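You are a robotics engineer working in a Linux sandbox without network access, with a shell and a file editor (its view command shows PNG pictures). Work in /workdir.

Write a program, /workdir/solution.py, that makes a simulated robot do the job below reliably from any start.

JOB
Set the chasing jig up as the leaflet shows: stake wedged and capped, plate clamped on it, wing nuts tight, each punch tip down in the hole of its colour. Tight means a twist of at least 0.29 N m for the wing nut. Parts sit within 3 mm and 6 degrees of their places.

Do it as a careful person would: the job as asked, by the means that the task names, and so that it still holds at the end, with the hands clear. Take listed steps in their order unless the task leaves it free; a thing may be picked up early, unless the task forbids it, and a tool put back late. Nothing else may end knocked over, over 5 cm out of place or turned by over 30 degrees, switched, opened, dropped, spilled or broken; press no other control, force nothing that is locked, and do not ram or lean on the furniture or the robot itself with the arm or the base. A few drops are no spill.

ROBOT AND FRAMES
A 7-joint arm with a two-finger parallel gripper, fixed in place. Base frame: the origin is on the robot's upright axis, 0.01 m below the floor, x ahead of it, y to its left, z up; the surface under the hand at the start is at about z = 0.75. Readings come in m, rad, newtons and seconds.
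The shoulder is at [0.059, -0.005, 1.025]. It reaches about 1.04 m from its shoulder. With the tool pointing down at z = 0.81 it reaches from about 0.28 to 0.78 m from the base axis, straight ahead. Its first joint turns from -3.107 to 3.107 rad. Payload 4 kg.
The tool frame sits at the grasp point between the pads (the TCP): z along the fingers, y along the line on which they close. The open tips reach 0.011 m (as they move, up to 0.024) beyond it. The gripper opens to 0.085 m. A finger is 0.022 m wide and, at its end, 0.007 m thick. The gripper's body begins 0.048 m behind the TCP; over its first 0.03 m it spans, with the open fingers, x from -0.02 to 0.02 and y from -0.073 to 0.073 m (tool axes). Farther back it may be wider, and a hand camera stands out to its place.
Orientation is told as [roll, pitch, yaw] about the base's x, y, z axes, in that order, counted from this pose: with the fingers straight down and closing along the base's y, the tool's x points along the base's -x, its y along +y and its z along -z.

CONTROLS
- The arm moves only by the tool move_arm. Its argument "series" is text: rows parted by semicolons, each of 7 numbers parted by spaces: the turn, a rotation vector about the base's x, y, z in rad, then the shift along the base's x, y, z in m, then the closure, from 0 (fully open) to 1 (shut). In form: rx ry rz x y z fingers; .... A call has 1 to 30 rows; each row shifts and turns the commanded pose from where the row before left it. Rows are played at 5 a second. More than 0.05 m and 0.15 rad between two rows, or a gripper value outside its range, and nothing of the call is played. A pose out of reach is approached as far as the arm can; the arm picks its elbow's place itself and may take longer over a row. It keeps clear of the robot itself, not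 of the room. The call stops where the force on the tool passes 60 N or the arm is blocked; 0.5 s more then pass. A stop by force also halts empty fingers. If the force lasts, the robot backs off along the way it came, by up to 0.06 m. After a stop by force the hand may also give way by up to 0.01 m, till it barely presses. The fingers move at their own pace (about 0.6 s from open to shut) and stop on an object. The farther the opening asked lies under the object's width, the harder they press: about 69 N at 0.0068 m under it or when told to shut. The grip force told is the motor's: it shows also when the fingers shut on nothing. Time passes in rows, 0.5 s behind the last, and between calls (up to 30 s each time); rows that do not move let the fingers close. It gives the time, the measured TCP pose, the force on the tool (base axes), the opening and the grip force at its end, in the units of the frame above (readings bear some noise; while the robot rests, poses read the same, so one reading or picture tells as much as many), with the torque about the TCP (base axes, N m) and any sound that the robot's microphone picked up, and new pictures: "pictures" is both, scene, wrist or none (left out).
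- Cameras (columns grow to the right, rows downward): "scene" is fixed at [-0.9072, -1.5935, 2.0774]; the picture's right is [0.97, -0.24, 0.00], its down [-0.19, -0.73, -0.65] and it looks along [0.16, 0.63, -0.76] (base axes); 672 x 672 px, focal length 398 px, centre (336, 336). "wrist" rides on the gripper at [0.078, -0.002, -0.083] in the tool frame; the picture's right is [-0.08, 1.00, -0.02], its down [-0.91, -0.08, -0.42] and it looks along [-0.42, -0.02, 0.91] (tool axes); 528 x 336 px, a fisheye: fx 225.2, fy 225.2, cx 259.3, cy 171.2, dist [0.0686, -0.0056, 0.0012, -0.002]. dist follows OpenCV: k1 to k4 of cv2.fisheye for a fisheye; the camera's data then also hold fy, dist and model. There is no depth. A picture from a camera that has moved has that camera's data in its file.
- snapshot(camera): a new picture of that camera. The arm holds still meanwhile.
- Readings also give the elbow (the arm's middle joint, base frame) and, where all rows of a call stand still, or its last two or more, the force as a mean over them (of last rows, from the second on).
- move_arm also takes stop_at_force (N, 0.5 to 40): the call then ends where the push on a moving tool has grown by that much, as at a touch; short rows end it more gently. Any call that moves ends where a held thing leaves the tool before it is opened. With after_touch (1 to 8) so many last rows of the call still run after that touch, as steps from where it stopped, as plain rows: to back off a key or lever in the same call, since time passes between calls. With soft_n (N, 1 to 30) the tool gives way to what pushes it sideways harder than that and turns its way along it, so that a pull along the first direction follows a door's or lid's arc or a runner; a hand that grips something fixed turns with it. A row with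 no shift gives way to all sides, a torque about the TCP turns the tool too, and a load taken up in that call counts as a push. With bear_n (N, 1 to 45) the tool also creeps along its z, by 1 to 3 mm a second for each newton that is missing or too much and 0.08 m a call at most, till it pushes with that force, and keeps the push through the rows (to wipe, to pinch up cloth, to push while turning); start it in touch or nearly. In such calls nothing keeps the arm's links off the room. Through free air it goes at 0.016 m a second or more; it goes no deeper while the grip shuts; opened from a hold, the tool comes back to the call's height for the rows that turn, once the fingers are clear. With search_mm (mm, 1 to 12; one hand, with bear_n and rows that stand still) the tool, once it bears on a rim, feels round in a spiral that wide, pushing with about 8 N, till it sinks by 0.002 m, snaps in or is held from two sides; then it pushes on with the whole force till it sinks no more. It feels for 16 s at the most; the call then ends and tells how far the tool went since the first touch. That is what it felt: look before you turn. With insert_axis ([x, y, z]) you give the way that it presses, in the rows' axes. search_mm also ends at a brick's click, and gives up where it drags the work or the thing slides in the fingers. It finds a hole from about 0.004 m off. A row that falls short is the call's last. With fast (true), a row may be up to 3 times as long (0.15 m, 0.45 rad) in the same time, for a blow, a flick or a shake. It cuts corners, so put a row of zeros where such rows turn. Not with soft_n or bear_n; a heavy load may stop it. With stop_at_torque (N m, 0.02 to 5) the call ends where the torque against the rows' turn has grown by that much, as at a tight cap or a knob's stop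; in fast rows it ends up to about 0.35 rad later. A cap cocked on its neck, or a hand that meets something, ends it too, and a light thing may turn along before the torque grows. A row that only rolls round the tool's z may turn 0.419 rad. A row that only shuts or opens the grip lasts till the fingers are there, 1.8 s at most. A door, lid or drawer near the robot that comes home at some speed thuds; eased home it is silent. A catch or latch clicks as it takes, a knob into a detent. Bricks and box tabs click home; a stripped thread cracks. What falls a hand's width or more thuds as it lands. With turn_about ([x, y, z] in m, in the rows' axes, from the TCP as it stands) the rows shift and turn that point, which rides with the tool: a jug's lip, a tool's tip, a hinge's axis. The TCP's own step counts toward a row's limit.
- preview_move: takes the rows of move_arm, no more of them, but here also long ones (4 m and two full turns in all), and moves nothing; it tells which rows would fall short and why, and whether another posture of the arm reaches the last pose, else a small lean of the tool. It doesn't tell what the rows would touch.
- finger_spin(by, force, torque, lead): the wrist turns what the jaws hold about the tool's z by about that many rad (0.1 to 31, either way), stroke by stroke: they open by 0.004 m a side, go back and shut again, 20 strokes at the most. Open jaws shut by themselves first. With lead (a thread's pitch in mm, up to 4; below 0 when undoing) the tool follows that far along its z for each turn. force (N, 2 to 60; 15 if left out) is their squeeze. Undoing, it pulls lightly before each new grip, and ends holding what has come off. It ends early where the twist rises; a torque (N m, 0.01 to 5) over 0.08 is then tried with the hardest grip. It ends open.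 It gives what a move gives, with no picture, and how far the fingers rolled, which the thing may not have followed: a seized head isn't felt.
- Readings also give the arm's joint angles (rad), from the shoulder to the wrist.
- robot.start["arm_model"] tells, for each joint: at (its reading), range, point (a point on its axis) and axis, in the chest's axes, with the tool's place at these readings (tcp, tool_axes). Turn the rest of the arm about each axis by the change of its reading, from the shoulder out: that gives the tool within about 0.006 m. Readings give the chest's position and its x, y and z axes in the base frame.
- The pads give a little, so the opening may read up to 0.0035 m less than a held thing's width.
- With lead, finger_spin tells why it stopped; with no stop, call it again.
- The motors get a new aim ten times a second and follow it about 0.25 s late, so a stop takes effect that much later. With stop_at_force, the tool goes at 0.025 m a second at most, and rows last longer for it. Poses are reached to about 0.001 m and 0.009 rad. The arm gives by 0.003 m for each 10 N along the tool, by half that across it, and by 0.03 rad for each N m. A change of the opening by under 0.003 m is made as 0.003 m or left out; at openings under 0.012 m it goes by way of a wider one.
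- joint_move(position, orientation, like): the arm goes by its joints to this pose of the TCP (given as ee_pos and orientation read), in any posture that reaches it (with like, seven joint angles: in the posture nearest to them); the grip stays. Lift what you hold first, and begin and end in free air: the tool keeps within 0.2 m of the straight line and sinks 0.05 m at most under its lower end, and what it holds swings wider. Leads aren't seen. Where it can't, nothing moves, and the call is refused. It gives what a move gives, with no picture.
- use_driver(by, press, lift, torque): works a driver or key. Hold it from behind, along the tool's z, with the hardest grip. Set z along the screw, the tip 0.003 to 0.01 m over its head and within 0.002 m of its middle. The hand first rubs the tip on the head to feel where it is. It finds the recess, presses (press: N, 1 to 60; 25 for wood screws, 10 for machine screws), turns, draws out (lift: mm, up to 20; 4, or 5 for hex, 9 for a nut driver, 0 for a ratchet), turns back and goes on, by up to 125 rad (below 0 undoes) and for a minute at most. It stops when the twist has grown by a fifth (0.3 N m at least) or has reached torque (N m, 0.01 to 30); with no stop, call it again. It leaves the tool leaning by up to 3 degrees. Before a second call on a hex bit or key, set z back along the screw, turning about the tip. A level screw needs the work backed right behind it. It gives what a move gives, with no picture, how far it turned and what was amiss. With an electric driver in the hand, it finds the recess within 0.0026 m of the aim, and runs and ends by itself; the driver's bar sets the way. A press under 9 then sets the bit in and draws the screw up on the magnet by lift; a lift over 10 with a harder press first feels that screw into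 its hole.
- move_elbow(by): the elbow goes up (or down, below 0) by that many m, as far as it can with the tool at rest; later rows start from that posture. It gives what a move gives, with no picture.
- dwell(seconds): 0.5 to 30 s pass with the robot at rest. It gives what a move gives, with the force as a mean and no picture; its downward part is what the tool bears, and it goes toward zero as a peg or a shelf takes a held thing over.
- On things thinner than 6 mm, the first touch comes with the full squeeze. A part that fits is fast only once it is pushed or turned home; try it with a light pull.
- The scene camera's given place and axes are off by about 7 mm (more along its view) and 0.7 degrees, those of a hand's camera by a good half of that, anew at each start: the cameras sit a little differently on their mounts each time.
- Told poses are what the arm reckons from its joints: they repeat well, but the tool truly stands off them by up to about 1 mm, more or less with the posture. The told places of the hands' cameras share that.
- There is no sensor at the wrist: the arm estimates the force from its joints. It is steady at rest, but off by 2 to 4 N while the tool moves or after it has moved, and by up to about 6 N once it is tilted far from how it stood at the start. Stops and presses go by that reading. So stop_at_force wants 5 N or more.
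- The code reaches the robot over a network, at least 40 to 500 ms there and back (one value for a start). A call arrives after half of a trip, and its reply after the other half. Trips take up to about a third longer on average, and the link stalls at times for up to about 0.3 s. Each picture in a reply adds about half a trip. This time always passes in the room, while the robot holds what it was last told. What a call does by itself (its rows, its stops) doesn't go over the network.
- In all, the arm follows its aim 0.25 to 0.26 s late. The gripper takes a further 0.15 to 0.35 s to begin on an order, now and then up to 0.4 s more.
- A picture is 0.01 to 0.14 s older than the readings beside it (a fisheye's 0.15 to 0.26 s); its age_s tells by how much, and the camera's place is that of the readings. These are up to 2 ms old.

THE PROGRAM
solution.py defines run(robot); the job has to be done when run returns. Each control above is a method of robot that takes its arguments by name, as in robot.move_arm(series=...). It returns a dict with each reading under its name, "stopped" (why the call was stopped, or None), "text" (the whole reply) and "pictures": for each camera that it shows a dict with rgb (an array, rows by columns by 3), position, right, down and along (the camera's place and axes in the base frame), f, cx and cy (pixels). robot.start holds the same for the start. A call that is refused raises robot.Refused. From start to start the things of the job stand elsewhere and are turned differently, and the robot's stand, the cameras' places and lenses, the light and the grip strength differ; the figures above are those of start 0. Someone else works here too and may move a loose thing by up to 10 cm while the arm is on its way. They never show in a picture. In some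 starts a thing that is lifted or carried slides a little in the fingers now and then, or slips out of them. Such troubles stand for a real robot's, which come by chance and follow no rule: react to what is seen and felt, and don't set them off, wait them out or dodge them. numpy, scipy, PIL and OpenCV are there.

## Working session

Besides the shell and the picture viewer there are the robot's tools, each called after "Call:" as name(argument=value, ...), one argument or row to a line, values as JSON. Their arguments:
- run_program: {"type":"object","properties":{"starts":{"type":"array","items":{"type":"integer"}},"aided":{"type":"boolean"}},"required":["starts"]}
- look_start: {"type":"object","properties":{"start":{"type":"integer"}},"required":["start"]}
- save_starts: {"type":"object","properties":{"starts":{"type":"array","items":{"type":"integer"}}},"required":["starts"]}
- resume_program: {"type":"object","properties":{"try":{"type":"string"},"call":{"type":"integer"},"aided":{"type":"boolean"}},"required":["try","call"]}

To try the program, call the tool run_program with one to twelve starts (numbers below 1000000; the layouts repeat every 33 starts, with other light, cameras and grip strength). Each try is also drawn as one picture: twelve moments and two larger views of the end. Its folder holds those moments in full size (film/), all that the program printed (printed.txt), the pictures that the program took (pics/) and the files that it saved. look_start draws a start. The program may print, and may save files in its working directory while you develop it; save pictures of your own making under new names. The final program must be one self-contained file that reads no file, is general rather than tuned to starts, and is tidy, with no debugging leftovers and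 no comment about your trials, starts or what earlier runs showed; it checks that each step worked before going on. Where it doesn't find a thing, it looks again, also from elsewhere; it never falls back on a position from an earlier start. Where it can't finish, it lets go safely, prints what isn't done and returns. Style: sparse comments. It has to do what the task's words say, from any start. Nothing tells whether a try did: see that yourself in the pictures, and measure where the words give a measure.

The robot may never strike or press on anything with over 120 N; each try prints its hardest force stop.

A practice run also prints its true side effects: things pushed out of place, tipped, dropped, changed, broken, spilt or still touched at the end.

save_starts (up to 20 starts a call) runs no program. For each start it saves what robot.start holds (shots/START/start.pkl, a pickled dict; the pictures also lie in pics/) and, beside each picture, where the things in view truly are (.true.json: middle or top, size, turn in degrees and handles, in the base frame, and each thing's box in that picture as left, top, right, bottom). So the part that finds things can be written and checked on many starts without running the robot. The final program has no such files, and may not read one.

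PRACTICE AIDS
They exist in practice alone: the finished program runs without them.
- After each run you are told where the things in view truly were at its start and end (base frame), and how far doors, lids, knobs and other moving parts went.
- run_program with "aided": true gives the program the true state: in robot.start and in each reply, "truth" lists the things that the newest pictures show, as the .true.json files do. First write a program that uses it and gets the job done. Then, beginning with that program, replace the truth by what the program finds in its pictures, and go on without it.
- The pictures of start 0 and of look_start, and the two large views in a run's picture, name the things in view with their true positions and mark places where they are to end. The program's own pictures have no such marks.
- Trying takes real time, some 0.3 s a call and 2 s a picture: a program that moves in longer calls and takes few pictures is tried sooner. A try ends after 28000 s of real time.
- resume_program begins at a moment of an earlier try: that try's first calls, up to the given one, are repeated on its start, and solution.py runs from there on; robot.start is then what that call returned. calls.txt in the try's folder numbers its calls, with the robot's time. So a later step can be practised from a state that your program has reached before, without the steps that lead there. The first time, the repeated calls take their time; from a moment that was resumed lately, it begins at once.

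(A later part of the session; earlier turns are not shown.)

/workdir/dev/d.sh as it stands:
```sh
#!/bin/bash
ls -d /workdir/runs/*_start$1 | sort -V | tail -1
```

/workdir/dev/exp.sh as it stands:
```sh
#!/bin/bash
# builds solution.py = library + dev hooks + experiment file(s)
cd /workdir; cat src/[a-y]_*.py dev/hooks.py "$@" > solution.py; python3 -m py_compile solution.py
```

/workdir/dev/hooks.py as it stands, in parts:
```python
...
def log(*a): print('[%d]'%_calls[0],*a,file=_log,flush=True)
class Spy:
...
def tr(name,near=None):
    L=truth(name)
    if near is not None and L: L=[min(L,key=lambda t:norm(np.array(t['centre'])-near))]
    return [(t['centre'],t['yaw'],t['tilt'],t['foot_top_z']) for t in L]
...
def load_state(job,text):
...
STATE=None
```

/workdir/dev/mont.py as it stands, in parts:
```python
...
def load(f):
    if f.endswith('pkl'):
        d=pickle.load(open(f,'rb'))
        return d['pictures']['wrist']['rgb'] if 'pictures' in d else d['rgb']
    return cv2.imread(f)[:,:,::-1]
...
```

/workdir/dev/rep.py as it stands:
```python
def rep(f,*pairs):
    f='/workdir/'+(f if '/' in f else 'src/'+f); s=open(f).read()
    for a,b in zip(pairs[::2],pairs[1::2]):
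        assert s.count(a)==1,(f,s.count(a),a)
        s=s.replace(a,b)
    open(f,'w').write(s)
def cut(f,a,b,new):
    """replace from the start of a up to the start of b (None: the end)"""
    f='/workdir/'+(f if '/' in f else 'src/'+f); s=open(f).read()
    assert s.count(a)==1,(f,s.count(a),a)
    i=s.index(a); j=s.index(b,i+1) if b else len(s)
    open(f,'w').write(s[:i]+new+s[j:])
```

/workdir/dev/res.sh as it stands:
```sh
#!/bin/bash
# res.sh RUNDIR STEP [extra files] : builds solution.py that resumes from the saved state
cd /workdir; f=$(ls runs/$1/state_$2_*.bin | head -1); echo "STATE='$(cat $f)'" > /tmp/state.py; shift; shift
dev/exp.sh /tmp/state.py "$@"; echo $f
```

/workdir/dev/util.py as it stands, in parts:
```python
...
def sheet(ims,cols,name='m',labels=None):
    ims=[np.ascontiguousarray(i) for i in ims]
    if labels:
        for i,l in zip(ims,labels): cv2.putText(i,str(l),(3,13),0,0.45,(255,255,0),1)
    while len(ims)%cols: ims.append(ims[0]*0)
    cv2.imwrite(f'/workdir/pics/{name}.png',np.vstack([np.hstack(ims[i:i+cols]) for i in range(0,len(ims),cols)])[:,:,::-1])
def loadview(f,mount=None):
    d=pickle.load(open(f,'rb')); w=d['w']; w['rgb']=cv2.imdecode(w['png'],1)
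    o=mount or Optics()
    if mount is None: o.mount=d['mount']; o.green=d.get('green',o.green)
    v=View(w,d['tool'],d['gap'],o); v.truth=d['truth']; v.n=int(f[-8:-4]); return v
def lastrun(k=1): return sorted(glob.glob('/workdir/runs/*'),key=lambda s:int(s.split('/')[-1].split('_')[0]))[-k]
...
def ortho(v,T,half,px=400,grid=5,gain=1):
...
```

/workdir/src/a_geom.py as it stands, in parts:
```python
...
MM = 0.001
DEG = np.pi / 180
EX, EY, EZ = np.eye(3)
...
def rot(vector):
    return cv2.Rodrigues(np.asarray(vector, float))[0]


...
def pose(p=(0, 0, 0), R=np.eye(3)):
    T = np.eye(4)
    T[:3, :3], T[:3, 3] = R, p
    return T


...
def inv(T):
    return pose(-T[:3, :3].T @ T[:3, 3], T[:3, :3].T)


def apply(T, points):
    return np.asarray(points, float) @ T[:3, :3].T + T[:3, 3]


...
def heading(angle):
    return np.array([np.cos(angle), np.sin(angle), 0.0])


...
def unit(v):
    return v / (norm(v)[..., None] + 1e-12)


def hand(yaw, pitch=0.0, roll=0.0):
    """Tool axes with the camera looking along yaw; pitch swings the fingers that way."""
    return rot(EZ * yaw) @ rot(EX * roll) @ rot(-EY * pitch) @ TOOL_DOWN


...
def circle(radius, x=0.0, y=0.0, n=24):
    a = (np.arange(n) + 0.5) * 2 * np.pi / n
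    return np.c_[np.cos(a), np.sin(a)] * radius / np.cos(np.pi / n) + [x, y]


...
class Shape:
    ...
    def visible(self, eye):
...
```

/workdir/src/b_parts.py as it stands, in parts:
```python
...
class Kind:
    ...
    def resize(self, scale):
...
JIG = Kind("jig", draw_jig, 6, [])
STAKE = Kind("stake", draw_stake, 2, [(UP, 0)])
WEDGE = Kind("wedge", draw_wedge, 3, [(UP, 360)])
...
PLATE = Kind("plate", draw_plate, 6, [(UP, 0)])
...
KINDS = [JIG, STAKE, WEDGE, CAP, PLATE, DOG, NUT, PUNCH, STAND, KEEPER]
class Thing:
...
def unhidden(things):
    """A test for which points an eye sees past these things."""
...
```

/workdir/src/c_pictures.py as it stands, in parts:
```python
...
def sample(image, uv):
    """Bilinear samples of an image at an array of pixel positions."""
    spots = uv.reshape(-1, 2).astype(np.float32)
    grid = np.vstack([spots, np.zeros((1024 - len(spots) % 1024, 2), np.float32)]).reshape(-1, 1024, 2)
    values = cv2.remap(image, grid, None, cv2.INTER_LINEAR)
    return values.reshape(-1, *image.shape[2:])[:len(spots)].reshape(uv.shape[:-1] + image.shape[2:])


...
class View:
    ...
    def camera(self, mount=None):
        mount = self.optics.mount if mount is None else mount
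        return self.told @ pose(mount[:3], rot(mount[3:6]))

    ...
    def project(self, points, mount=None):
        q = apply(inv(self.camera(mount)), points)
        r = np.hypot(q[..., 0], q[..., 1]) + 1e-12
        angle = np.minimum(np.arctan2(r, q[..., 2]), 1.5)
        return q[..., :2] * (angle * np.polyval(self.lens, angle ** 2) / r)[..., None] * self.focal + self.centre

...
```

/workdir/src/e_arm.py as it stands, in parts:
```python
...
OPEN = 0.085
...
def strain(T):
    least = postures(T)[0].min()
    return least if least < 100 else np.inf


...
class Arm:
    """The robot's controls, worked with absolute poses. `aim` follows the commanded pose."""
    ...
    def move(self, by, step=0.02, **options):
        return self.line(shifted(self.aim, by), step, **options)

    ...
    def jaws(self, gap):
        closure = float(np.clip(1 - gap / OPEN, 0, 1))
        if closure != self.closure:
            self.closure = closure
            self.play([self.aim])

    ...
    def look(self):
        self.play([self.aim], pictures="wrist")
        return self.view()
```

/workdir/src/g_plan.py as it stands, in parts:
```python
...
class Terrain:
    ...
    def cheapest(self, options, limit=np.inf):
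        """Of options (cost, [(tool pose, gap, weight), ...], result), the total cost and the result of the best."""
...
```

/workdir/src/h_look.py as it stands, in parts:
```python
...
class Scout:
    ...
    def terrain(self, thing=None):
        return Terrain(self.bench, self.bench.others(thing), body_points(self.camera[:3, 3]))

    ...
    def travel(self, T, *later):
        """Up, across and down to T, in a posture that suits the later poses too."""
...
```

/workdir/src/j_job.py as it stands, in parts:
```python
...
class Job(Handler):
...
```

View /workdir/pics/m.png

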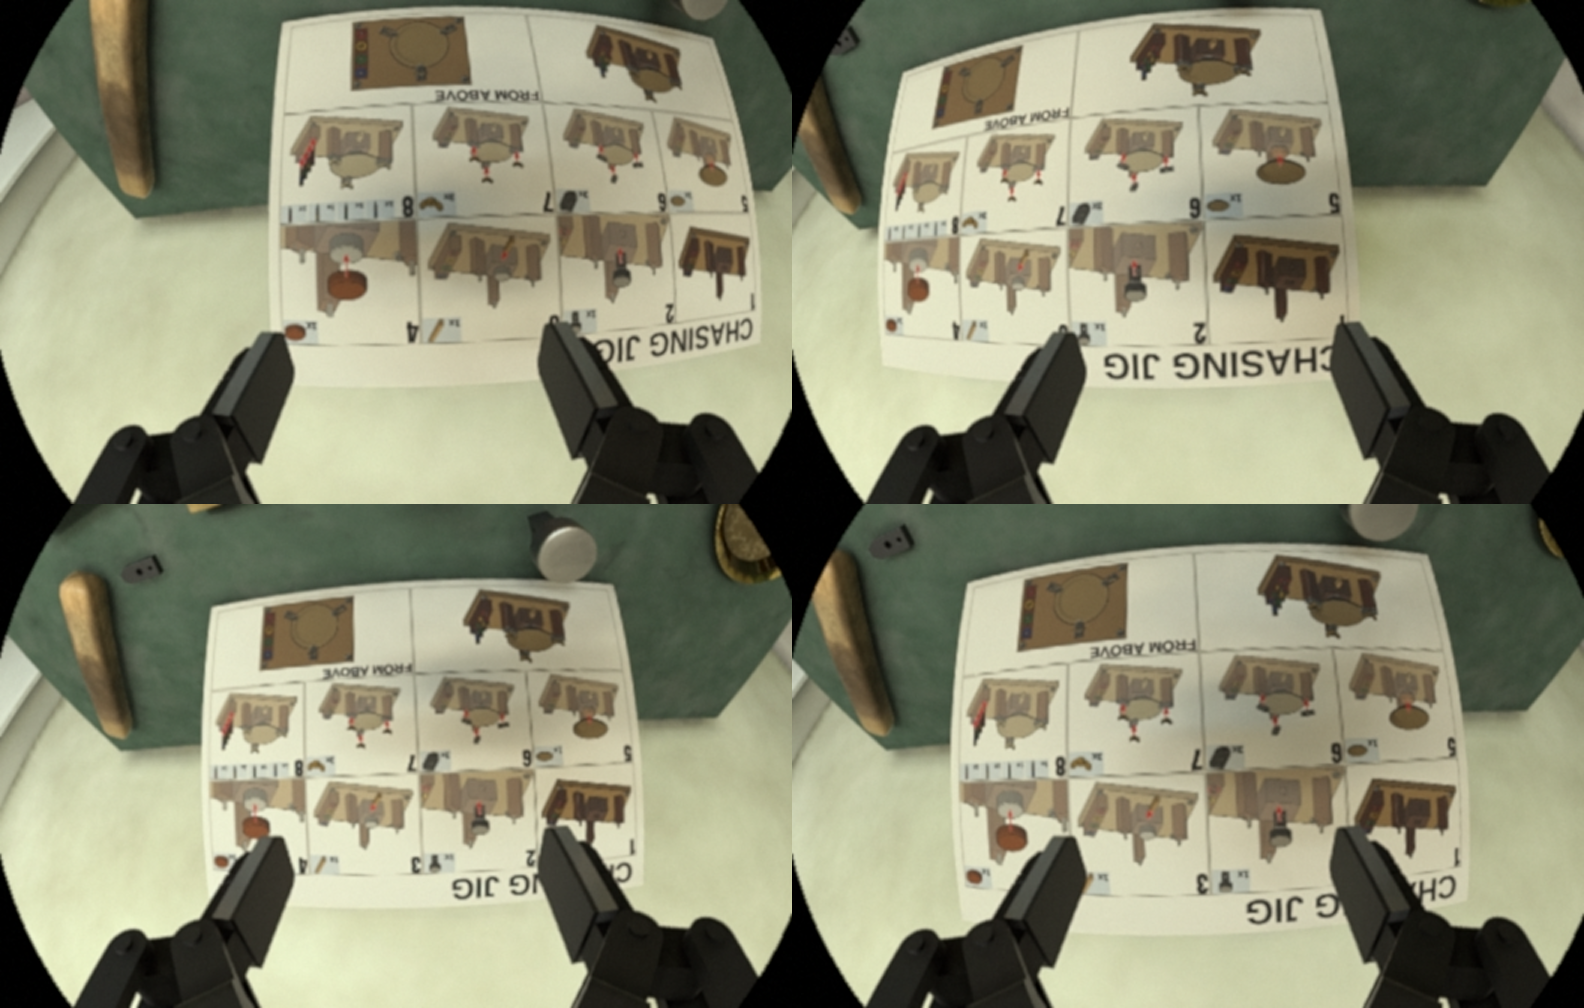

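```bash
cd /workdir && cat > dev/e11.py <<'EOF'
def run(robot):
    arm=Arm(Spy(robot)); arm.closure=1.0; way=heading(2.785*DEG); p0=arm.tool[:3,3]
    for k in range(9):
        arm.move(way*.001); arm.look()
        log(k,((arm.tool[:3,3]-p0)/MM).round(1),arm.force,tr('wedge'),tr('steel'),[l for l in arm.reply['text'].split('\n') if 'sound' in l or 'click' in l])
        if abs(arm.force[0])>42: break
    arm.move(-way*.025); arm.move(EZ*.04); arm.jaws(.085); arm.look(); log(tr('wedge'),tr('steel'))
    arm.move(EZ*.2)
    cam=inv(arm.tool)@arm.look().camera()
    for y in (0.26,0.23):
      for d in (0.16,0.125):
        R=hand(np.pi+3*DEG,-15*DEG); R=hand(4*DEG,50*DEG)
        ray=R@cam[:3,2]; T=pose(np.array([0.775,y,0.795])-d*ray-R@cam[:3,3],R)
        log(T[:3,3],ray,strain(T))
EOF
dev/exp.sh dev/e11.py
```

```text
(no output)
```

Call:
resume_program(
  try="021_start4",
  call=93,
  aided=true,
)

```text
start 4: the program ran to its end; ended at 219 s after 24 calls; force stops 0; side effects: none; picture: runs/026_start4/film.png
truly, at the start (base frame, m): round steel stake middle [0.642, 0.143, 0.778], turned 40.0 degrees; pale wedge middle [0.564, 0.533, 0.751], turned 111.0 degrees; leather cap middle [0.713, 0.476, 0.75], turned 64.0 degrees; fish scale plate middle [0.392, 0.344, 0.75], turned -87.0 degrees; clamp dog middle [0.391, -0.248, 0.746], turned -92.0 degrees; clamp dog middle [0.444, -0.419, 0.746], turned 107.0 degrees; clamp dog middle [0.429, -0.324, 0.746], turned -168.0 degrees; red banded punch middle [0.486, -0.24, 0.794], turned 153.0 degrees; yellow banded punch middle [0.485, -0.197, 0.794], turned -121.0 degrees; green banded punch middle [0.484, -0.111, 0.794], turned -101.0 degrees; blue banded punch middle [0.485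, -0.154, 0.794], turned -74.0 degrees; wing nut middle [0.351, -0.173, 0.749], turned -106.0 degrees; wing nut middle [0.579, -0.089, 0.749], turned 122.0 degrees; wing nut middle [0.579, -0.271, 0.749], turned -178.0 degrees; punch stand middle [0.485, -0.175, 0.766], turned -89.0 degrees
truly, at the end (base frame, m): round steel stake middle [0.462, 0.122, 0.81], turned 93.0 degrees; pale wedge middle [0.444, 0.121, 0.796], turned -87.0 degrees; leather cap middle [0.713, 0.476, 0.75], turned 64.0 degrees; fish scale plate middle [0.392, 0.344, 0.75], turned -87.0 degrees; clamp dog middle [0.391, -0.248, 0.746], turned -92.0 degrees; clamp dog middle [0.444, -0.419, 0.746], turned 107.0 degrees; clamp dog middle [0.429, -0.324, 0.746], turned -168.0 degrees; red banded punch middle [0.486, -0.24, 0.794], turned 153.0 degrees; yellow banded punch middle [0.485, -0.197, 0.794], turned -121.0 degrees; green banded punch middle [0.484, -0.111, 0.794], turned -101.0 degrees; blue banded punch middle [0.485, -0.154, 0.794], turned -74.0 degrees; wing nut middle [0.351, -0.173, 0.749], turned -106.0 degrees; wing nut middle [0.579, -0.089, 0.749], turned 122.0 degrees; wing nut middle [0.579, -0.271, 0.749], turned -178.0 degrees; punch stand middle [0.485, -0.175, 0.766], turned -89.0 degrees; stake keeper middle [0.596, 0.322, 0.76], turned -123.0 degrees
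```

```bash
cd /workdir && cat $(dev/d.sh 4)/log.txt | cut -c1-200
```

```text
[2] 0 [0.1 0.1 0.2] [-3.7  0.8  1.4] [([0.443, 0.121, 0.796], -87.0, 3, [0.783, 0.808])] [([0.462, 0.122, 0.81], 93.0, 0, [0.773, 0.848])] []
[4] 1 [0.2 0.1 0.4] [-5.1  0.7  1.1] [([0.443, 0.121, 0.795], -87.0, 2, [0.783, 0.808])] [([0.462, 0.122, 0.81], 93.0, 0, [0.773, 0.848])] []
[6] 2 [0.3 0.2 0.1] [-5.6  0.6  1.8] [([0.443, 0.121, 0.796], -87.0, 3, [0.783, 0.809])] [([0.462, 0.122, 0.81], 93.0, 0, [0.773, 0.848])] []
[8] 3 [0.4 0.2 0.2] [-7.2  0.8  1.4] [([0.444, 0.121, 0.796], -87.0, 3, [0.783, 0.809])] [([0.462, 0.122, 0.81], 93.0, 0, [0.773, 0.848])] []
[10] 4 [0.7 0.1 0. ] [-9.   0.7  1.6] [([0.444, 0.121, 0.796], -87.0, 3, [0.783, 0.809])] [([0.462, 0.122, 0.81], 93.0, 0, [0.773, 0.848])] []
[12] 5 [ 0.8  0.1 -0.1] [-10.9   0.5   1.9] [([0.444, 0.121, 0.796], -87.0, 3, [0.782, 0.809])] [([0.462, 0.122, 0.81], 93.0, 0, [0.773, 0.848])] []
[14] 6 [ 1.   0.1 -0.3] [-12.7   0.5   2.4] [([0.444, 0.121, 0.796], -87.0, 3, [0.782, 0.809])] [([0.462, 0.122, 0.81], 93.0, 0, [0.773, 0.848])] []
[16] 7 [ 1.   0.2 -0.7] [-14.5   0.6   3. ] [([0.444, 0.121, 0.796], -87.0, 4, [0.782, 0.81])] [([0.462, 0.122, 0.81], 93.0, 0, [0.773, 0.848])] []
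[18] 8 [ 1.1  0.1 -0.9] [-16.3   0.2   4. ] [([0.444, 0.121, 0.796], -87.0, 4, [0.782, 0.811])] [([0.462, 0.122, 0.81], 93.0, 0, [0.773, 0.848])] []
[22] [([0.444, 0.121, 0.796], -87.0, 4, [0.782, 0.81])] [([0.462, 0.122, 0.81], 93.0, 0, [0.773, 0.848])]
[24] [0.7305 0.2429 0.8378] [ 0.9668  0.1219 -0.2244] 0.9590732836257466
[24] [0.7644 0.2472 0.8299] [ 0.9668  0.1219 -0.2244] 0.8590783665525337
[24] [0.7305 0.2129 0.8378] [ 0.9668  0.1219 -0.2244] 1.3186628246214727
[24] [0.7644 0.2172 0.8299] [ 0.9668  0.1219 -0.2244] 1.0851794996949846
```

```bash
cd /workdir && cat > /tmp/t.py <<'EOF'
exec(open('/workdir/dev/util.py').read())
V=[loadview(f) for f in sorted(glob.glob('runs/021_start4/v*.pkl'))]
L=[t for v in V for t in v.truth if t['name']=='leaflet']; print(L[0])
V=sorted(V,key=lambda v:-(v.rgb.min(2)>140).mean())[:4]
c=np.array(L[0]['centre']); ims=[]
for v in V:
    im=np.clip(v.rgb,0,255).astype(np.uint8).copy()
    for sl,col in ((50,(255,0,0)),(60,(0,255,0))):
        up=heading(4*DEG)*np.cos(sl*DEG)+EZ*np.sin(sl*DEG); h=(c[2]-.7413)/np.sin(sl*DEG)
        for a in (-1,1):
            for b in (-1,1): cv2.circle(im,tuple(int(x) for x in v.project(c+a*h*up+b*heading(94*DEG)*L[0]['size'][0]/2)),2,col,-1)
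    ims.append(im)
sheet(ims,2)
EOF
python3 /tmp/t.py
```

```text
{'name': 'leaflet', 'centre': [0.856, 0.182, 0.865], 'size': [0.394, 0.181, 0.249], 'yaw': -86.0, 'tilt': 0, 'foot_top_z': [0.741, 0.99]}
```

View /workdir/pics/m.png

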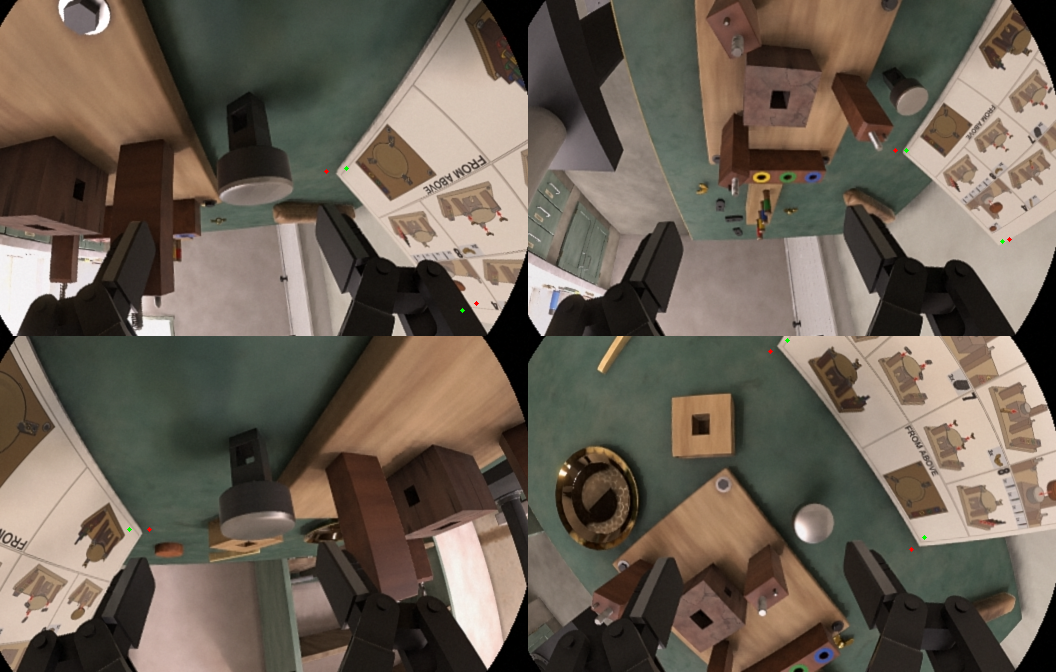

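```bash
cd /workdir && cat > dev/e12.py <<'EOF'
def run(robot):
    job=Job(Spy(robot)); load_state(job,STATE); B=job.bench; arm=job.arm
    c=np.array([0.856,0.182,0.865]); a=heading(4*DEG); up=a*np.cos(56*DEG)+EZ*np.sin(56*DEG); left=heading(94*DEG); n=np.cross(up,left)
    u=(B.grid-c)@a; v=(B.grid-c)@left; m=(abs(v)<.26)&(u>-.16)&(u<.1)
    B.clutter[m]=np.maximum(B.z,c[2]+(u[m]+.008)*np.tan(56*DEG))
    arm.jaws(OPEN)
    for s,t in ((-.108,.112),(-.03,.14),(.05,-.14),(-.03,-.14)):
        p=c+s*up+t*left; ter=job.terrain(); O=[]
        for yaw,pitch,d,off in itertools.product(np.arange(-30,31,15)*DEG,np.arange(-10,71,5)*DEG,np.arange(.05,.16,.01),(10,20,28)):
            R=hand(yaw,pitch); ray=R@job.camera[:3,:3]@rot(EX*off*DEG)[:,2]; T=pose(p-d*ray-R@job.camera[:3,3],R)
            O.append((200*d/abs(ray@n),[(T,OPEN,1)],(T,d,ray@n)))
        _,(T,d,o)=ter.cheapest(O); log(d,o)
        try: job.travel(T); arm.look()
        except Trouble as e: log(e)
EOF
dev/res.sh 021_start4 02 dev/e12.py
```

```text
runs/021_start4/state_02_97.bin
```

Call:
resume_program(
  try="021_start4",
  call=97,
)

```text
start 4: the program ran to its end; ended at 226 s after 18 calls; force stops 0; side effects: none; picture: runs/027_start4/film.png
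truly, at the start (base frame, m): round steel stake middle [0.642, 0.143, 0.778], turned 40.0 degrees; pale wedge middle [0.564, 0.533, 0.751], turned 111.0 degrees; leather cap middle [0.713, 0.476, 0.75], turned 64.0 degrees; fish scale plate middle [0.392, 0.344, 0.75], turned -87.0 degrees; clamp dog middle [0.391, -0.248, 0.746], turned -92.0 degrees; clamp dog middle [0.444, -0.419, 0.746], turned 107.0 degrees; clamp dog middle [0.429, -0.324, 0.746], turned -168.0 degrees; red banded punch middle [0.486, -0.24, 0.794], turned 153.0 degrees; yellow banded punch middle [0.485, -0.197, 0.794], turned -121.0 degrees; green banded punch middle [0.484, -0.111, 0.794], turned -101.0 degrees; blue banded punch middle [0.485, -0.154, 0.794], turned -74.0 degrees; wing nut middle [0.351, -0.173, 0.749], turned -106.0 degrees; wing nut middle [0.579, -0.089, 0.749], turned 122.0 degrees; wing nut middle [0.579, -0.271, 0.749], turned -178.0 degrees; punch stand middle [0.485, -0.175, 0.766], turned -89.0 degrees
truly, at the end (base frame, m): round steel stake middle [0.462, 0.122, 0.81], turned 93.0 degrees; pale wedge middle [0.443, 0.121, 0.795], turned -87.0 degrees; leather cap middle [0.713, 0.476, 0.75], turned 64.0 degrees; fish scale plate middle [0.392, 0.344, 0.75], turned -87.0 degrees; clamp dog middle [0.391, -0.248, 0.746], turned -92.0 degrees; leaflet middle [0.869, 0.182, 0.865], turned -85.0 degrees; chasing beater middle [0.823, -0.241, 0.762], turned -31.0 degrees; stake keeper middle [0.596, 0.322, 0.76], turned -123.0 degrees
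```

```bash
cd /workdir && cat $(dev/d.sh 4)/log.txt | cut -c1-200; cat > /tmp/t.py <<'EOF'
exec(open('/workdir/dev/util.py').read())
V=[loadview(f) for f in sorted(glob.glob(lastrun()+'/v*.pkl'))]
c=np.array([0.856,0.182,0.865]); a=heading(4*DEG); up=a*np.cos(56*DEG)+EZ*np.sin(56*DEG); left=heading(94*DEG); n=np.cross(up,left)
ims=[ortho(v,pose(c+s*up+t*left,np.c_[-left,up,n]),48,600,0,1.3) for v,(s,t) in zip(V,((-.108,.112),(-.03,.14),(.05,-.14),(-.03,-.14)))]
pickle.dump(ims,open('/tmp/ims.pkl','wb')); sheet(ims,2)
EOF
python3 /tmp/t.py
```

```text
[1] 0.09000000000000001 -0.9525523809012066
[6] 0.09000000000000001 -0.9730976597358033
[10] 0.09000000000000001 -0.9525523809012066
[14] 0.1 -0.9805598010725397
```

View /workdir/pics/m.png

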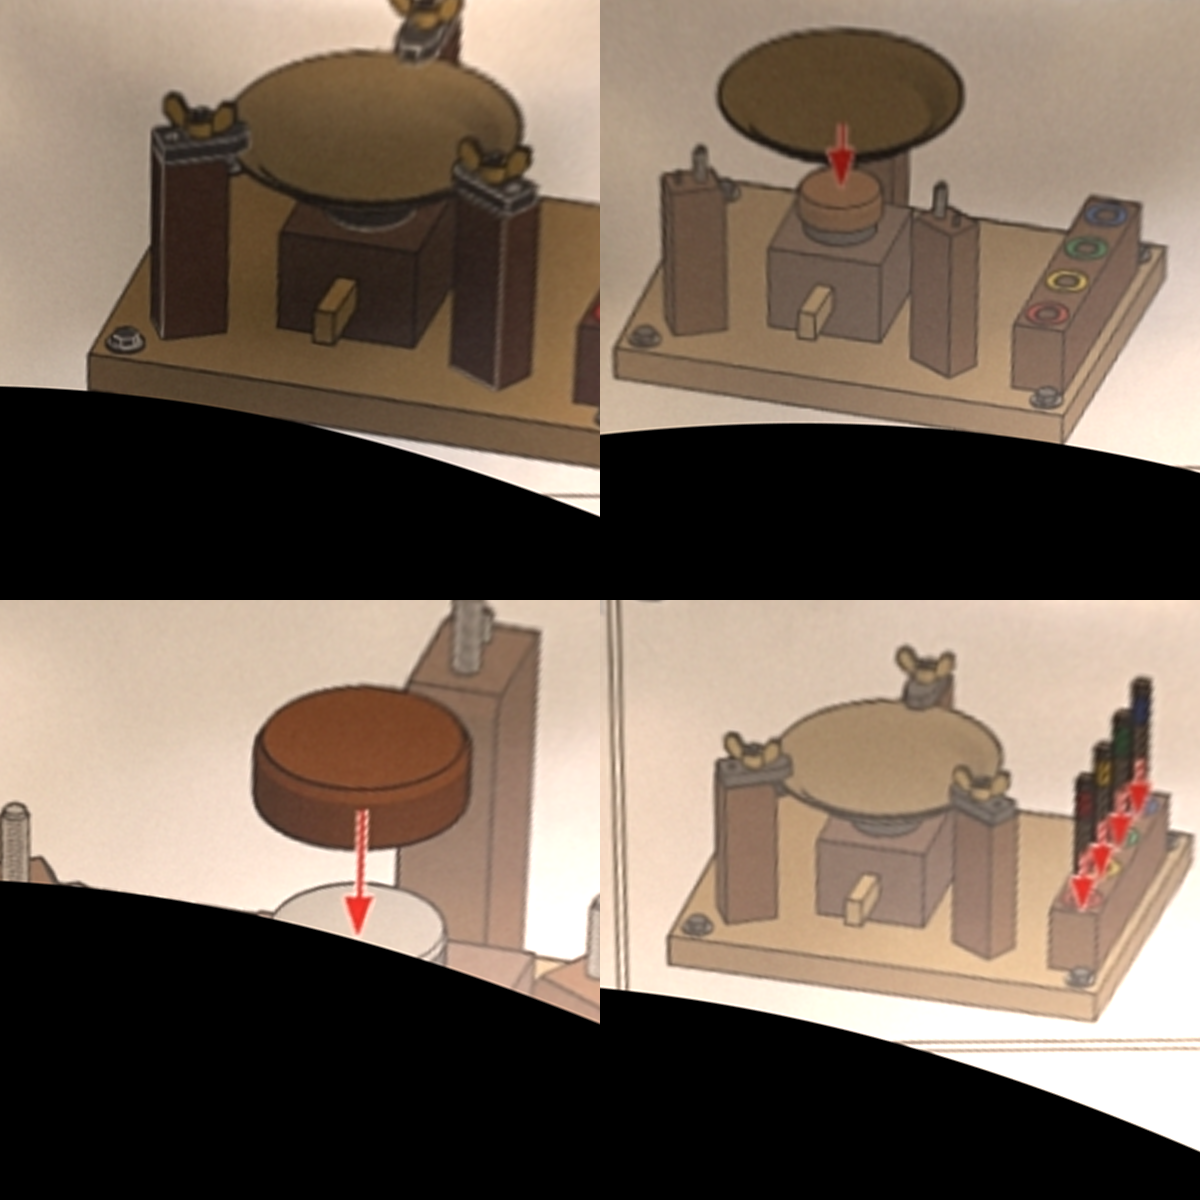

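```bash
cd /workdir && cat > /tmp/t.py <<'EOF'
exec(open('/workdir/dev/util.py').read())
from scipy.optimize import least_squares
import types
ims=pickle.load(open('/tmp/ims.pkl','rb')); JIG.step=2; WEDGE.step=1
for k in KINDS: k.resize(1)
P=np.array([(-38.9,38.9,82.4),(-38.9,-38.9,82.4),(-38.9,38.9,23.1),(-38.9,-38.9,23.1),(-96.7,130.1,23.1)])
U={0:[(278,231),(417,251),(277,326),(415,347),(88,353)],1:[(168,247),(281,264),(168,325),(279,342),(15,346)],3:[(218,237),(325,253),(218,310),(324,327),(68,335)]}
def proj(x,p):
    az,el=x[:2]; d=heading(az)*np.cos(el)-EZ*np.sin(el); r=heading(az-np.pi/2); dn=np.cross(d,r)
    q=np.c_[p@r,p@dn]; return (q@np.array([[x[2],x[5]+x[7]],[-x[5],x[2]+x[6]]])/(1+q@x[8:10]*1e-3)[:,None])+x[3:5]
out=[]
for i,u in U.items():
    x=least_squares(lambda x:np.r_[(proj(x,P)-u).ravel(),x[5:]*100],[.3,.5,1.6,300,300,0,0,0,0,0]).x; w=np.array([-25.,44,0])
    v=types.SimpleNamespace(rgb=cv2.GaussianBlur(ims[i].astype(np.float32),(0,0),1.5),clear=cv2.erode((ims[i].max(2)>0).astype(np.float32),np.ones((15,15))))
    g=np.log(cv2.GaussianBlur(ims[i].astype(np.float32).mean(2),(0,0),1)+5)
    def WT(w): return pose([w[0],0,w[1]],rot(EY*w[2]))
    for reach in (6,5,4,3,3,2.5):
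        eye=-(heading(x[0])*np.cos(x[1])-EZ*np.sin(x[1]))*50
        W=Thing(WEDGE,pose(WT(w)[:3,3]*MM,WT(w)[:3,:3])); oth=[Thing(JIG,np.eye(4)),W,Thing(PLATE,pose(EZ*.1125)),Thing(STAKE,pose(EZ*.032))]
        ij,_=JIG.shape.visible(eye); ij=ij[unhidden(oth[1:])(JIG.shape.points[ij],eye)&(JIG.shape.points[ij,2]<.12)]
        iw,_=WEDGE.shape.visible(eye); iw=iw[apply(W.T,WEDGE.shape.points[iw])[:,0]<-.041]
        def pts(w,e=0): return np.vstack([JIG.shape.points[ij]/MM+e*JIG.shape.tangents[ij],apply(WT(w),WEDGE.shape.points[iw]/MM+e*WEDGE.shape.tangents[iw])])
        uv=proj(x,pts(w)); al=unit(proj(x,pts(w,.1))-uv); nr=al[:,::-1]*[1,-1]
        o=np.arange(-reach,reach+.01,.1); f=lambda s:sum(sample(g,uv[:,None]+(o+s)[:,None]*nr[:,None]+k*al[:,None]) for k in (-2,-1,0,1,2))/5
        ridge=np.minimum(f(-3),f(3))-f(0); b=ridge.argmax(1); wt=np.clip(ridge.max(1)/.05,0,1)*(sample(v.clear,uv)>.99); fo=uv+o[b,None]*nr
        S=least_squares(lambda y:np.r_[((proj(y[:10],pts(y[10:]))-fo)*nr).sum(1)*wt,y[5:10]*10,y[12]*1000],np.r_[x,w],loss='cauchy',f_scale=.7); x,w=S.x[:10],S.x[10:]
    print(i,x[:2]/DEG,x[2:],w)
    im=cv2.resize(ims[i],None,fx=3,fy=3,interpolation=cv2.INTER_CUBIC)
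    for p in proj(x,pts(w)): cv2.circle(im,tuple(np.round((p+.5)*3-.5).astype(int)),1,(0,255,255),-1)
    c=(proj(x,np.array([[-50,0,50.]]))[0]*3).astype(int); out.append(im[c[1]-240:c[1]+240,c[0]-240:c[0]+240])
sheet(out,3)
EOF
python3 /tmp/t.py
```

```text
0 [16.463  32.6322] [  1.8023 366.1878 333.8564   0.0787  -0.0077  -0.0883   0.0372   0.2149] [-27.01    38.1993   0.1536]
1 [15.8186 30.5425] [  1.4843 239.1095 335.229    0.0152   0.0005  -0.0016  -0.0504   0.1543] [-21.4892  43.966    0.0001]
3 [16.8437 33.2479] [  1.4229 285.7733 316.351    0.0125  -0.0534  -0.0482  -0.0084   0.1234] [-22.1731  38.0528   0.1234]
```

View /workdir/pics/m.png

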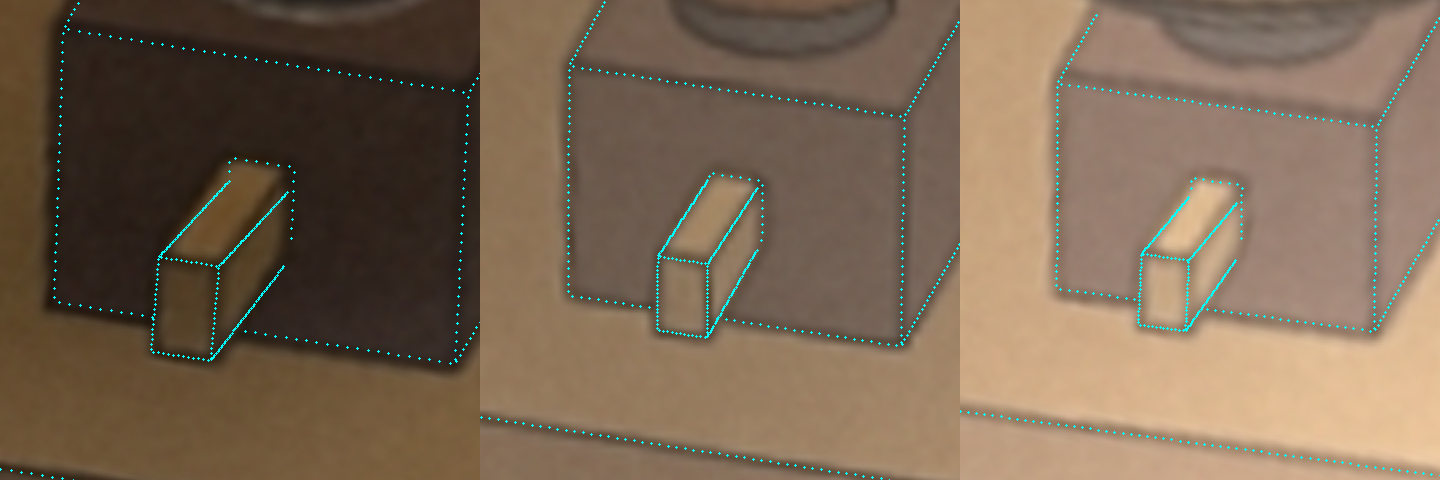

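```bash
cd /workdir && sed -i 's/c=np.array(\[0.856,0.182,0.865\])/c=np.array([0.842,0.181,0.865])/; s/((-.108,.112),(-.03,.14),(.05,-.14),(-.03,-.14))/((-.118,.10),(-.045,.14),(-.045,.047),(-.045,-.047),(-.045,-.14),(.02,-.14))/; s/(10,20,28)/(8,14)/; s/+.008)/+.014)/' dev/e12.py; dev/res.sh 021_start4 02 dev/e12.py
```

```text
runs/021_start4/state_02_97.bin
```

Call:
resume_program(
  try="021_start4",
  call=97,
)

```text
start 4: the program ran to its end; ended at 234 s after 26 calls; force stops 0; side effects: none; picture: runs/028_start4/film.png
truly, at the start (base frame, m): round steel stake middle [0.642, 0.143, 0.778], turned 40.0 degrees; pale wedge middle [0.564, 0.533, 0.751], turned 111.0 degrees; leather cap middle [0.713, 0.476, 0.75], turned 64.0 degrees; fish scale plate middle [0.392, 0.344, 0.75], turned -87.0 degrees; clamp dog middle [0.391, -0.248, 0.746], turned -92.0 degrees; clamp dog middle [0.444, -0.419, 0.746], turned 107.0 degrees; clamp dog middle [0.429, -0.324, 0.746], turned -168.0 degrees; red banded punch middle [0.486, -0.24, 0.794], turned 153.0 degrees; yellow banded punch middle [0.485, -0.197, 0.794], turned -121.0 degrees; green banded punch middle [0.484, -0.111, 0.794], turned -101.0 degrees; blue banded punch middle [0.485, -0.154, 0.794], turned -74.0 degrees; wing nut middle [0.351, -0.173, 0.749], turned -106.0 degrees; wing nut middle [0.579, -0.089, 0.749], turned 122.0 degrees; wing nut middle [0.579, -0.271, 0.749], turned -178.0 degrees; punch stand middle [0.485, -0.175, 0.766], turned -89.0 degrees
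truly, at the end (base frame, m): round steel stake middle [0.462, 0.122, 0.81], turned 93.0 degrees; pale wedge middle [0.443, 0.121, 0.795], turned -87.0 degrees; leather cap middle [0.713, 0.476, 0.75], turned 64.0 degrees; fish scale plate middle [0.392, 0.344, 0.75], turned -87.0 degrees; clamp dog middle [0.391, -0.248, 0.746], turned -92.0 degrees; clamp dog middle [0.429, -0.324, 0.746], turned -168.0 degrees; leaflet middle [0.856, 0.182, 0.865], turned -86.0 degrees; chasing beater middle [0.823, -0.241, 0.762], turned -31.0 degrees; stake keeper middle [0.596, 0.322, 0.76], turned -123.0 degrees
```

```bash
cd /workdir && cp /tmp/t.py dev/leaffit.py; cat > /tmp/t2.py <<'EOF'
exec(open('/workdir/dev/util.py').read())
V=[loadview(f) for f in sorted(glob.glob(lastrun()+'/v*.pkl'))]
c=np.array([0.842,0.181,0.865]); a=heading(4*DEG); up=a*np.cos(56*DEG)+EZ*np.sin(56*DEG); left=heading(94*DEG); n=np.cross(up,left)
ims=[ortho(v,pose(c+s*up+t*left,np.c_[-left,up,n]),48,600,0,1.2) for v,(s,t) in zip(V,((-.118,.10),(-.045,.14),(-.045,.047),(-.045,-.047),(-.045,-.14),(.02,-.14)))]
pickle.dump(ims,open('/tmp/ims2.pkl','wb')); sheet([cv2.resize(i,(400,400),interpolation=cv2.INTER_AREA) for i in ims],3)
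EOF
python3 /tmp/t2.py
```

```text
(no output)
```

View /workdir/pics/m.png

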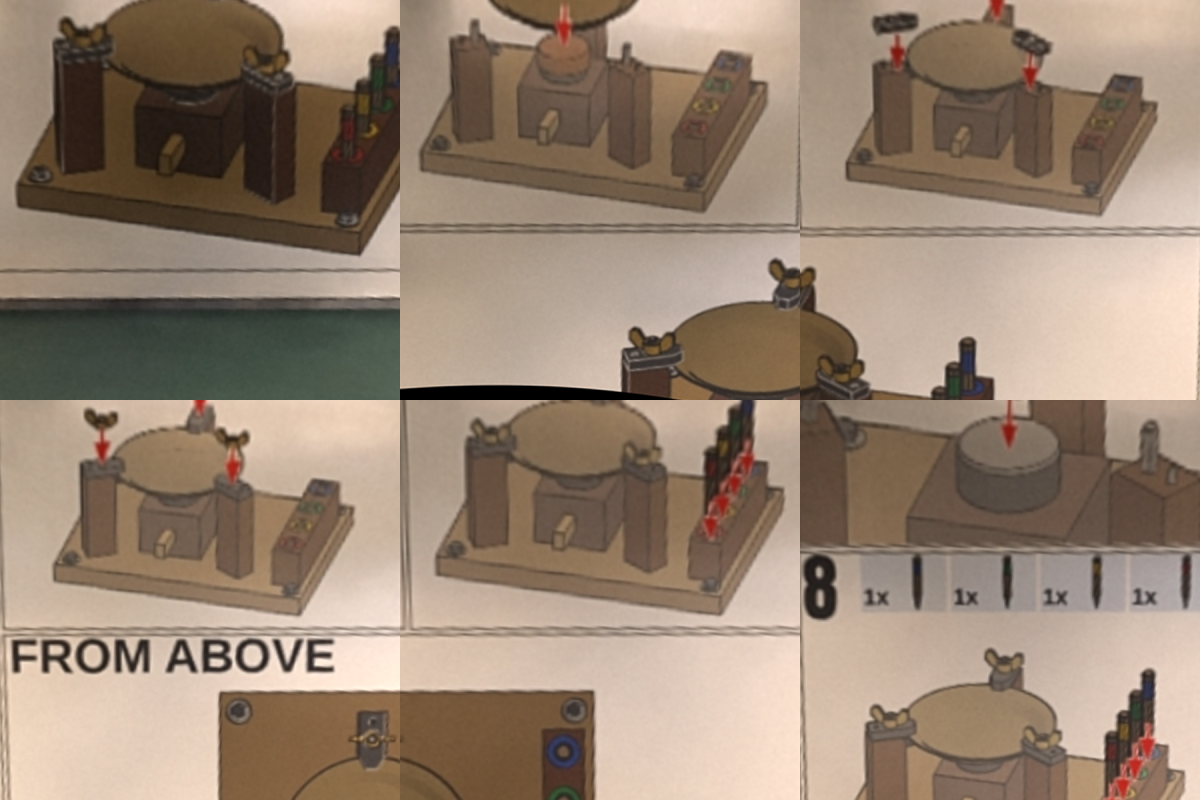

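```bash
cd /workdir && python3 - <<'EOF'
exec(open('/workdir/dev/rep.py').read())
cut('dev/leaffit.py','P=np.array','def proj','''P=np.array([(-38.9,38.9,82.4),(-38.9,-38.9,23.1),(-96.7,130.1,23.1),(-96.7,-184.1,23.1),(-69.4,-141.1,23.1)])
U={0:[(134,107),(219,179),(18,186),(359,234),(321,208)],1:[(120,81),(188,146),(20,150),(305,191),(272,170)],2:[(134,99),(196,157),(47,161),(300,196),(272,178)],3:[(139,106),(199,162),(54,166),(299,199),(271,182)],4:[(135,98),(203,159),(37,161),(319,198),(288,180)]}
U={k:np.array(v)*1.5 for k,v in U.items()}
''')
rep('dev/leaffit.py','/tmp/ims.pkl','/tmp/ims2.pkl','y[12]*1000','y[12]*1e5','x[5:]*100]','x[5:]*20,(x[:2]-[.28,.52])*300]','w=np.array([-25.,44,0])','w=np.array([-20.,44,0])',
 "im[c[1]-240:c[1]+240,c[0]-240:c[0]+240]","im[c[1]-170:c[1]+170,c[0]-190:c[0]+190]","x[2:],w)","x[2:],w,S.cost)")
EOF
python3 dev/leaffit.py
```

```text
0 [16.9271 35.9193] [  1.6989 286.1428 249.0184  -0.0038  -0.1046  -0.0406  -0.0566   0.0618] [-19.996   46.6359   0.    ] 293.90631657026154
1 [16.9387 34.1745] [  1.4099 246.7257 206.5079  -0.0083  -0.0211  -0.0226  -0.0406   0.1479] [-20.3546  46.0554   0.    ] 460.0421877383097
2 [18.5328 36.4593] [  1.2709 265.1679 219.7784  -0.0087  -0.0354  -0.0579  -0.0702   0.1007] [-18.4004  45.3325   0.    ] 408.28360758320076
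3 [17.4615 35.0558] [  1.2198 268.1284 227.822   -0.0135  -0.0638  -0.0232  -0.0436   0.0717] [-18.4208  45.8178  -0.    ] 438.8839524440271
4 [16.347  33.8397] [  1.407  269.08   214.6687   0.0056  -0.058   -0.0242  -0.053    0.0454] [-20.1271  45.6484   0.    ] 391.7473065023586
```

View /workdir/pics/m.png

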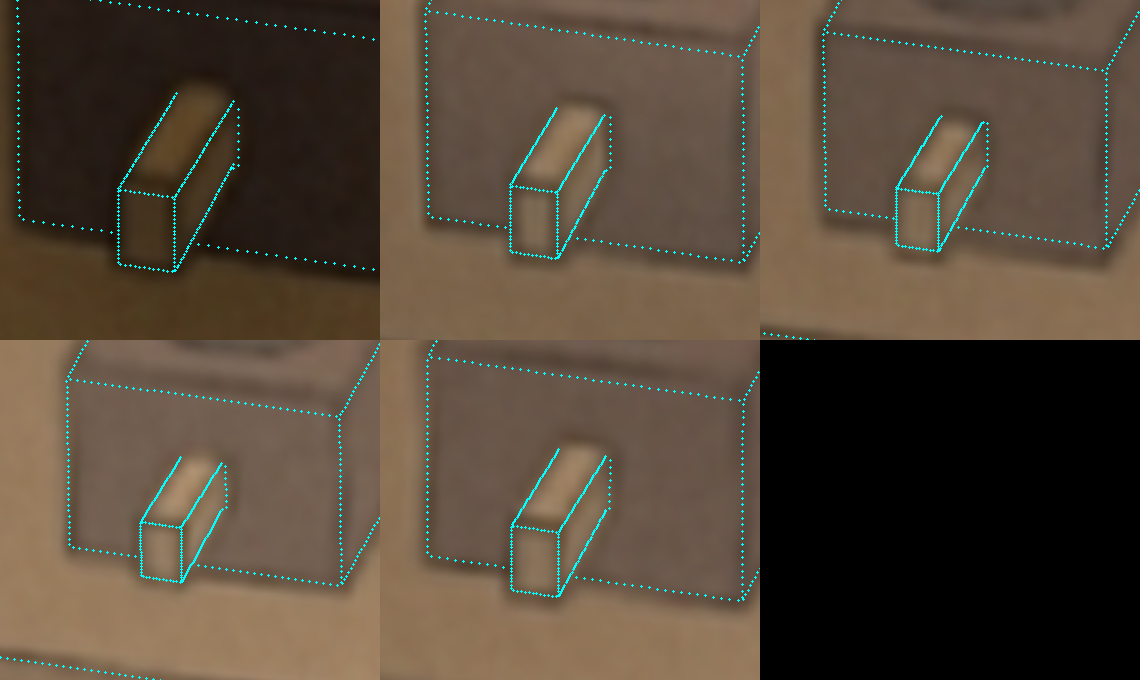

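```bash
cd /workdir && python3 - <<'EOF'
exec(open('/workdir/dev/rep.py').read())
rep('dev/leaffit.py','(1+q@x[8:10]*1e-3)','(1+q@x[8:10]*1e-3+p@d*x[10]*1e-3)','[.3,.5,1.6,300,300,0,0,0,0,0]','[.3,.5,1.6,300,300,0,0,0,0,0,0]','x[5:]*20','x[5:]*50','proj(y[:10],pts(y[10:]))','proj(y[:11],pts(y[11:]))','y[5:10]*10,y[12]*1e5','y[5:11]*3,y[13]*1e5','S.x[:10],S.x[10:]','S.x[:11],S.x[11:]','(6,5,4,3,3,2.5)','(8,8,7,6,5,4,3,3,2.5)','f_scale=.7','f_scale=reach/3.5,x_scale="jac"')
EOF
python3 dev/leaffit.py
```

```text
0 [22.4287 34.1544] [  1.6858 289.5911 249.5431  -0.0102  -0.1752  -0.1166   0.0181  -0.1911   0.597 ] [-4.6246 34.7661  0.    ] 297.3590702154036
1 [18.9666 31.6344] [  1.3902 250.5296 210.7646  -0.0495  -0.006    0.0096   0.0508   0.253    0.2797] [-17.5713  42.234    0.    ] 505.5044958177853
2 [20.4105 31.4824] [  1.2396 268.6798 228.5802  -0.0597  -0.0321   0.0051   0.0858   0.2131   0.3929] [-16.2902  41.1779   0.    ] 481.1806159405759
3 [20.6172 31.6035] [  1.2002 273.033  231.6321  -0.0487  -0.0408  -0.0061   0.0898   0.1603   0.4067] [-15.2125  40.1212   0.    ] 509.09491510751656
4 [17.9077 32.4701] [  1.3991 272.4132 216.8209  -0.0481  -0.0379   0.0186   0.0221   0.2553   0.1708] [-18.3479  43.0888   0.    ] 453.2745418016885
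```

View /workdir/pics/m.png

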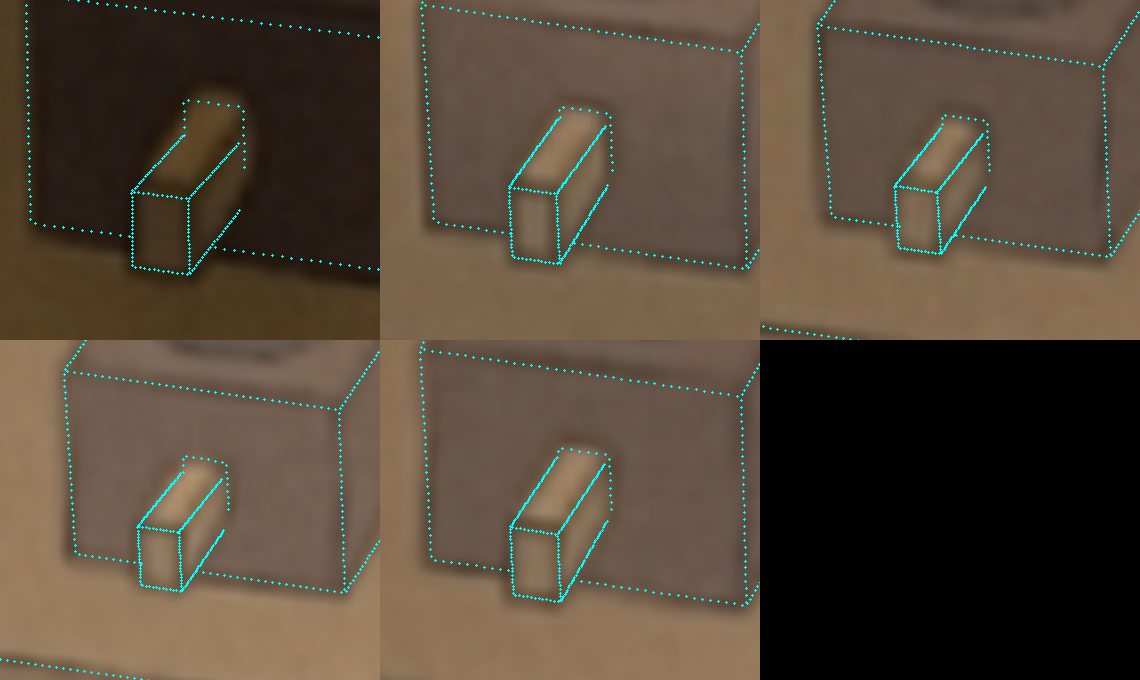

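```bash
cd /workdir && python3 - <<'EOF'
exec(open('/workdir/dev/rep.py').read())
rep('dev/leaffit.py','&(JIG.shape.points[ij,2]<.12)]','&(abs(JIG.shape.points[ij,:2]).max(1)<(.04 if reach<7.5 else 1))]','y[5:11]*3,','y[5:8]*10,y[8:10]*10,y[10]*1e4,','(8,8,7,6,5,4,3,3,2.5)','(8,6,5,4,3,3,2.5)')
EOF
python3 dev/leaffit.py
```

```text
0 [23.6468 37.5072] [  1.5533 295.7608 244.6918  -0.0041   0.0491  -0.1868   0.9751  -1.519    2.0334] [-5.4917 39.0843 -0.    ] 60.38204151829531
1 [18.9799 32.9599] [  1.3295 248.3892 207.784   -0.0099   0.0066  -0.0538  -0.032    0.0215   1.0086] [-12.7828  39.7084   0.    ] 64.43310398339914
2 [17.5542 34.398 ] [  1.2666 262.5238 224.5005   0.0406   0.0147  -0.0838   0.0438   0.0578   0.    ] [-16.0873  43.2916   0.    ] 70.00992577259629
3 [16.3011 29.5563] [  1.1675 268.006  232.0189  -0.0034  -0.0412   0.0004   0.0009   0.5206  -0.    ] [-25.1133  42.561    0.    ] 78.0872318805746
4 [12.6545 20.8995] [  1.3548 267.6725 226.2706   0.0153  -0.0694  -0.002    0.8278  -0.4352   0.    ] [-41.6429  40.5078   0.    ] 63.51067272980802
```

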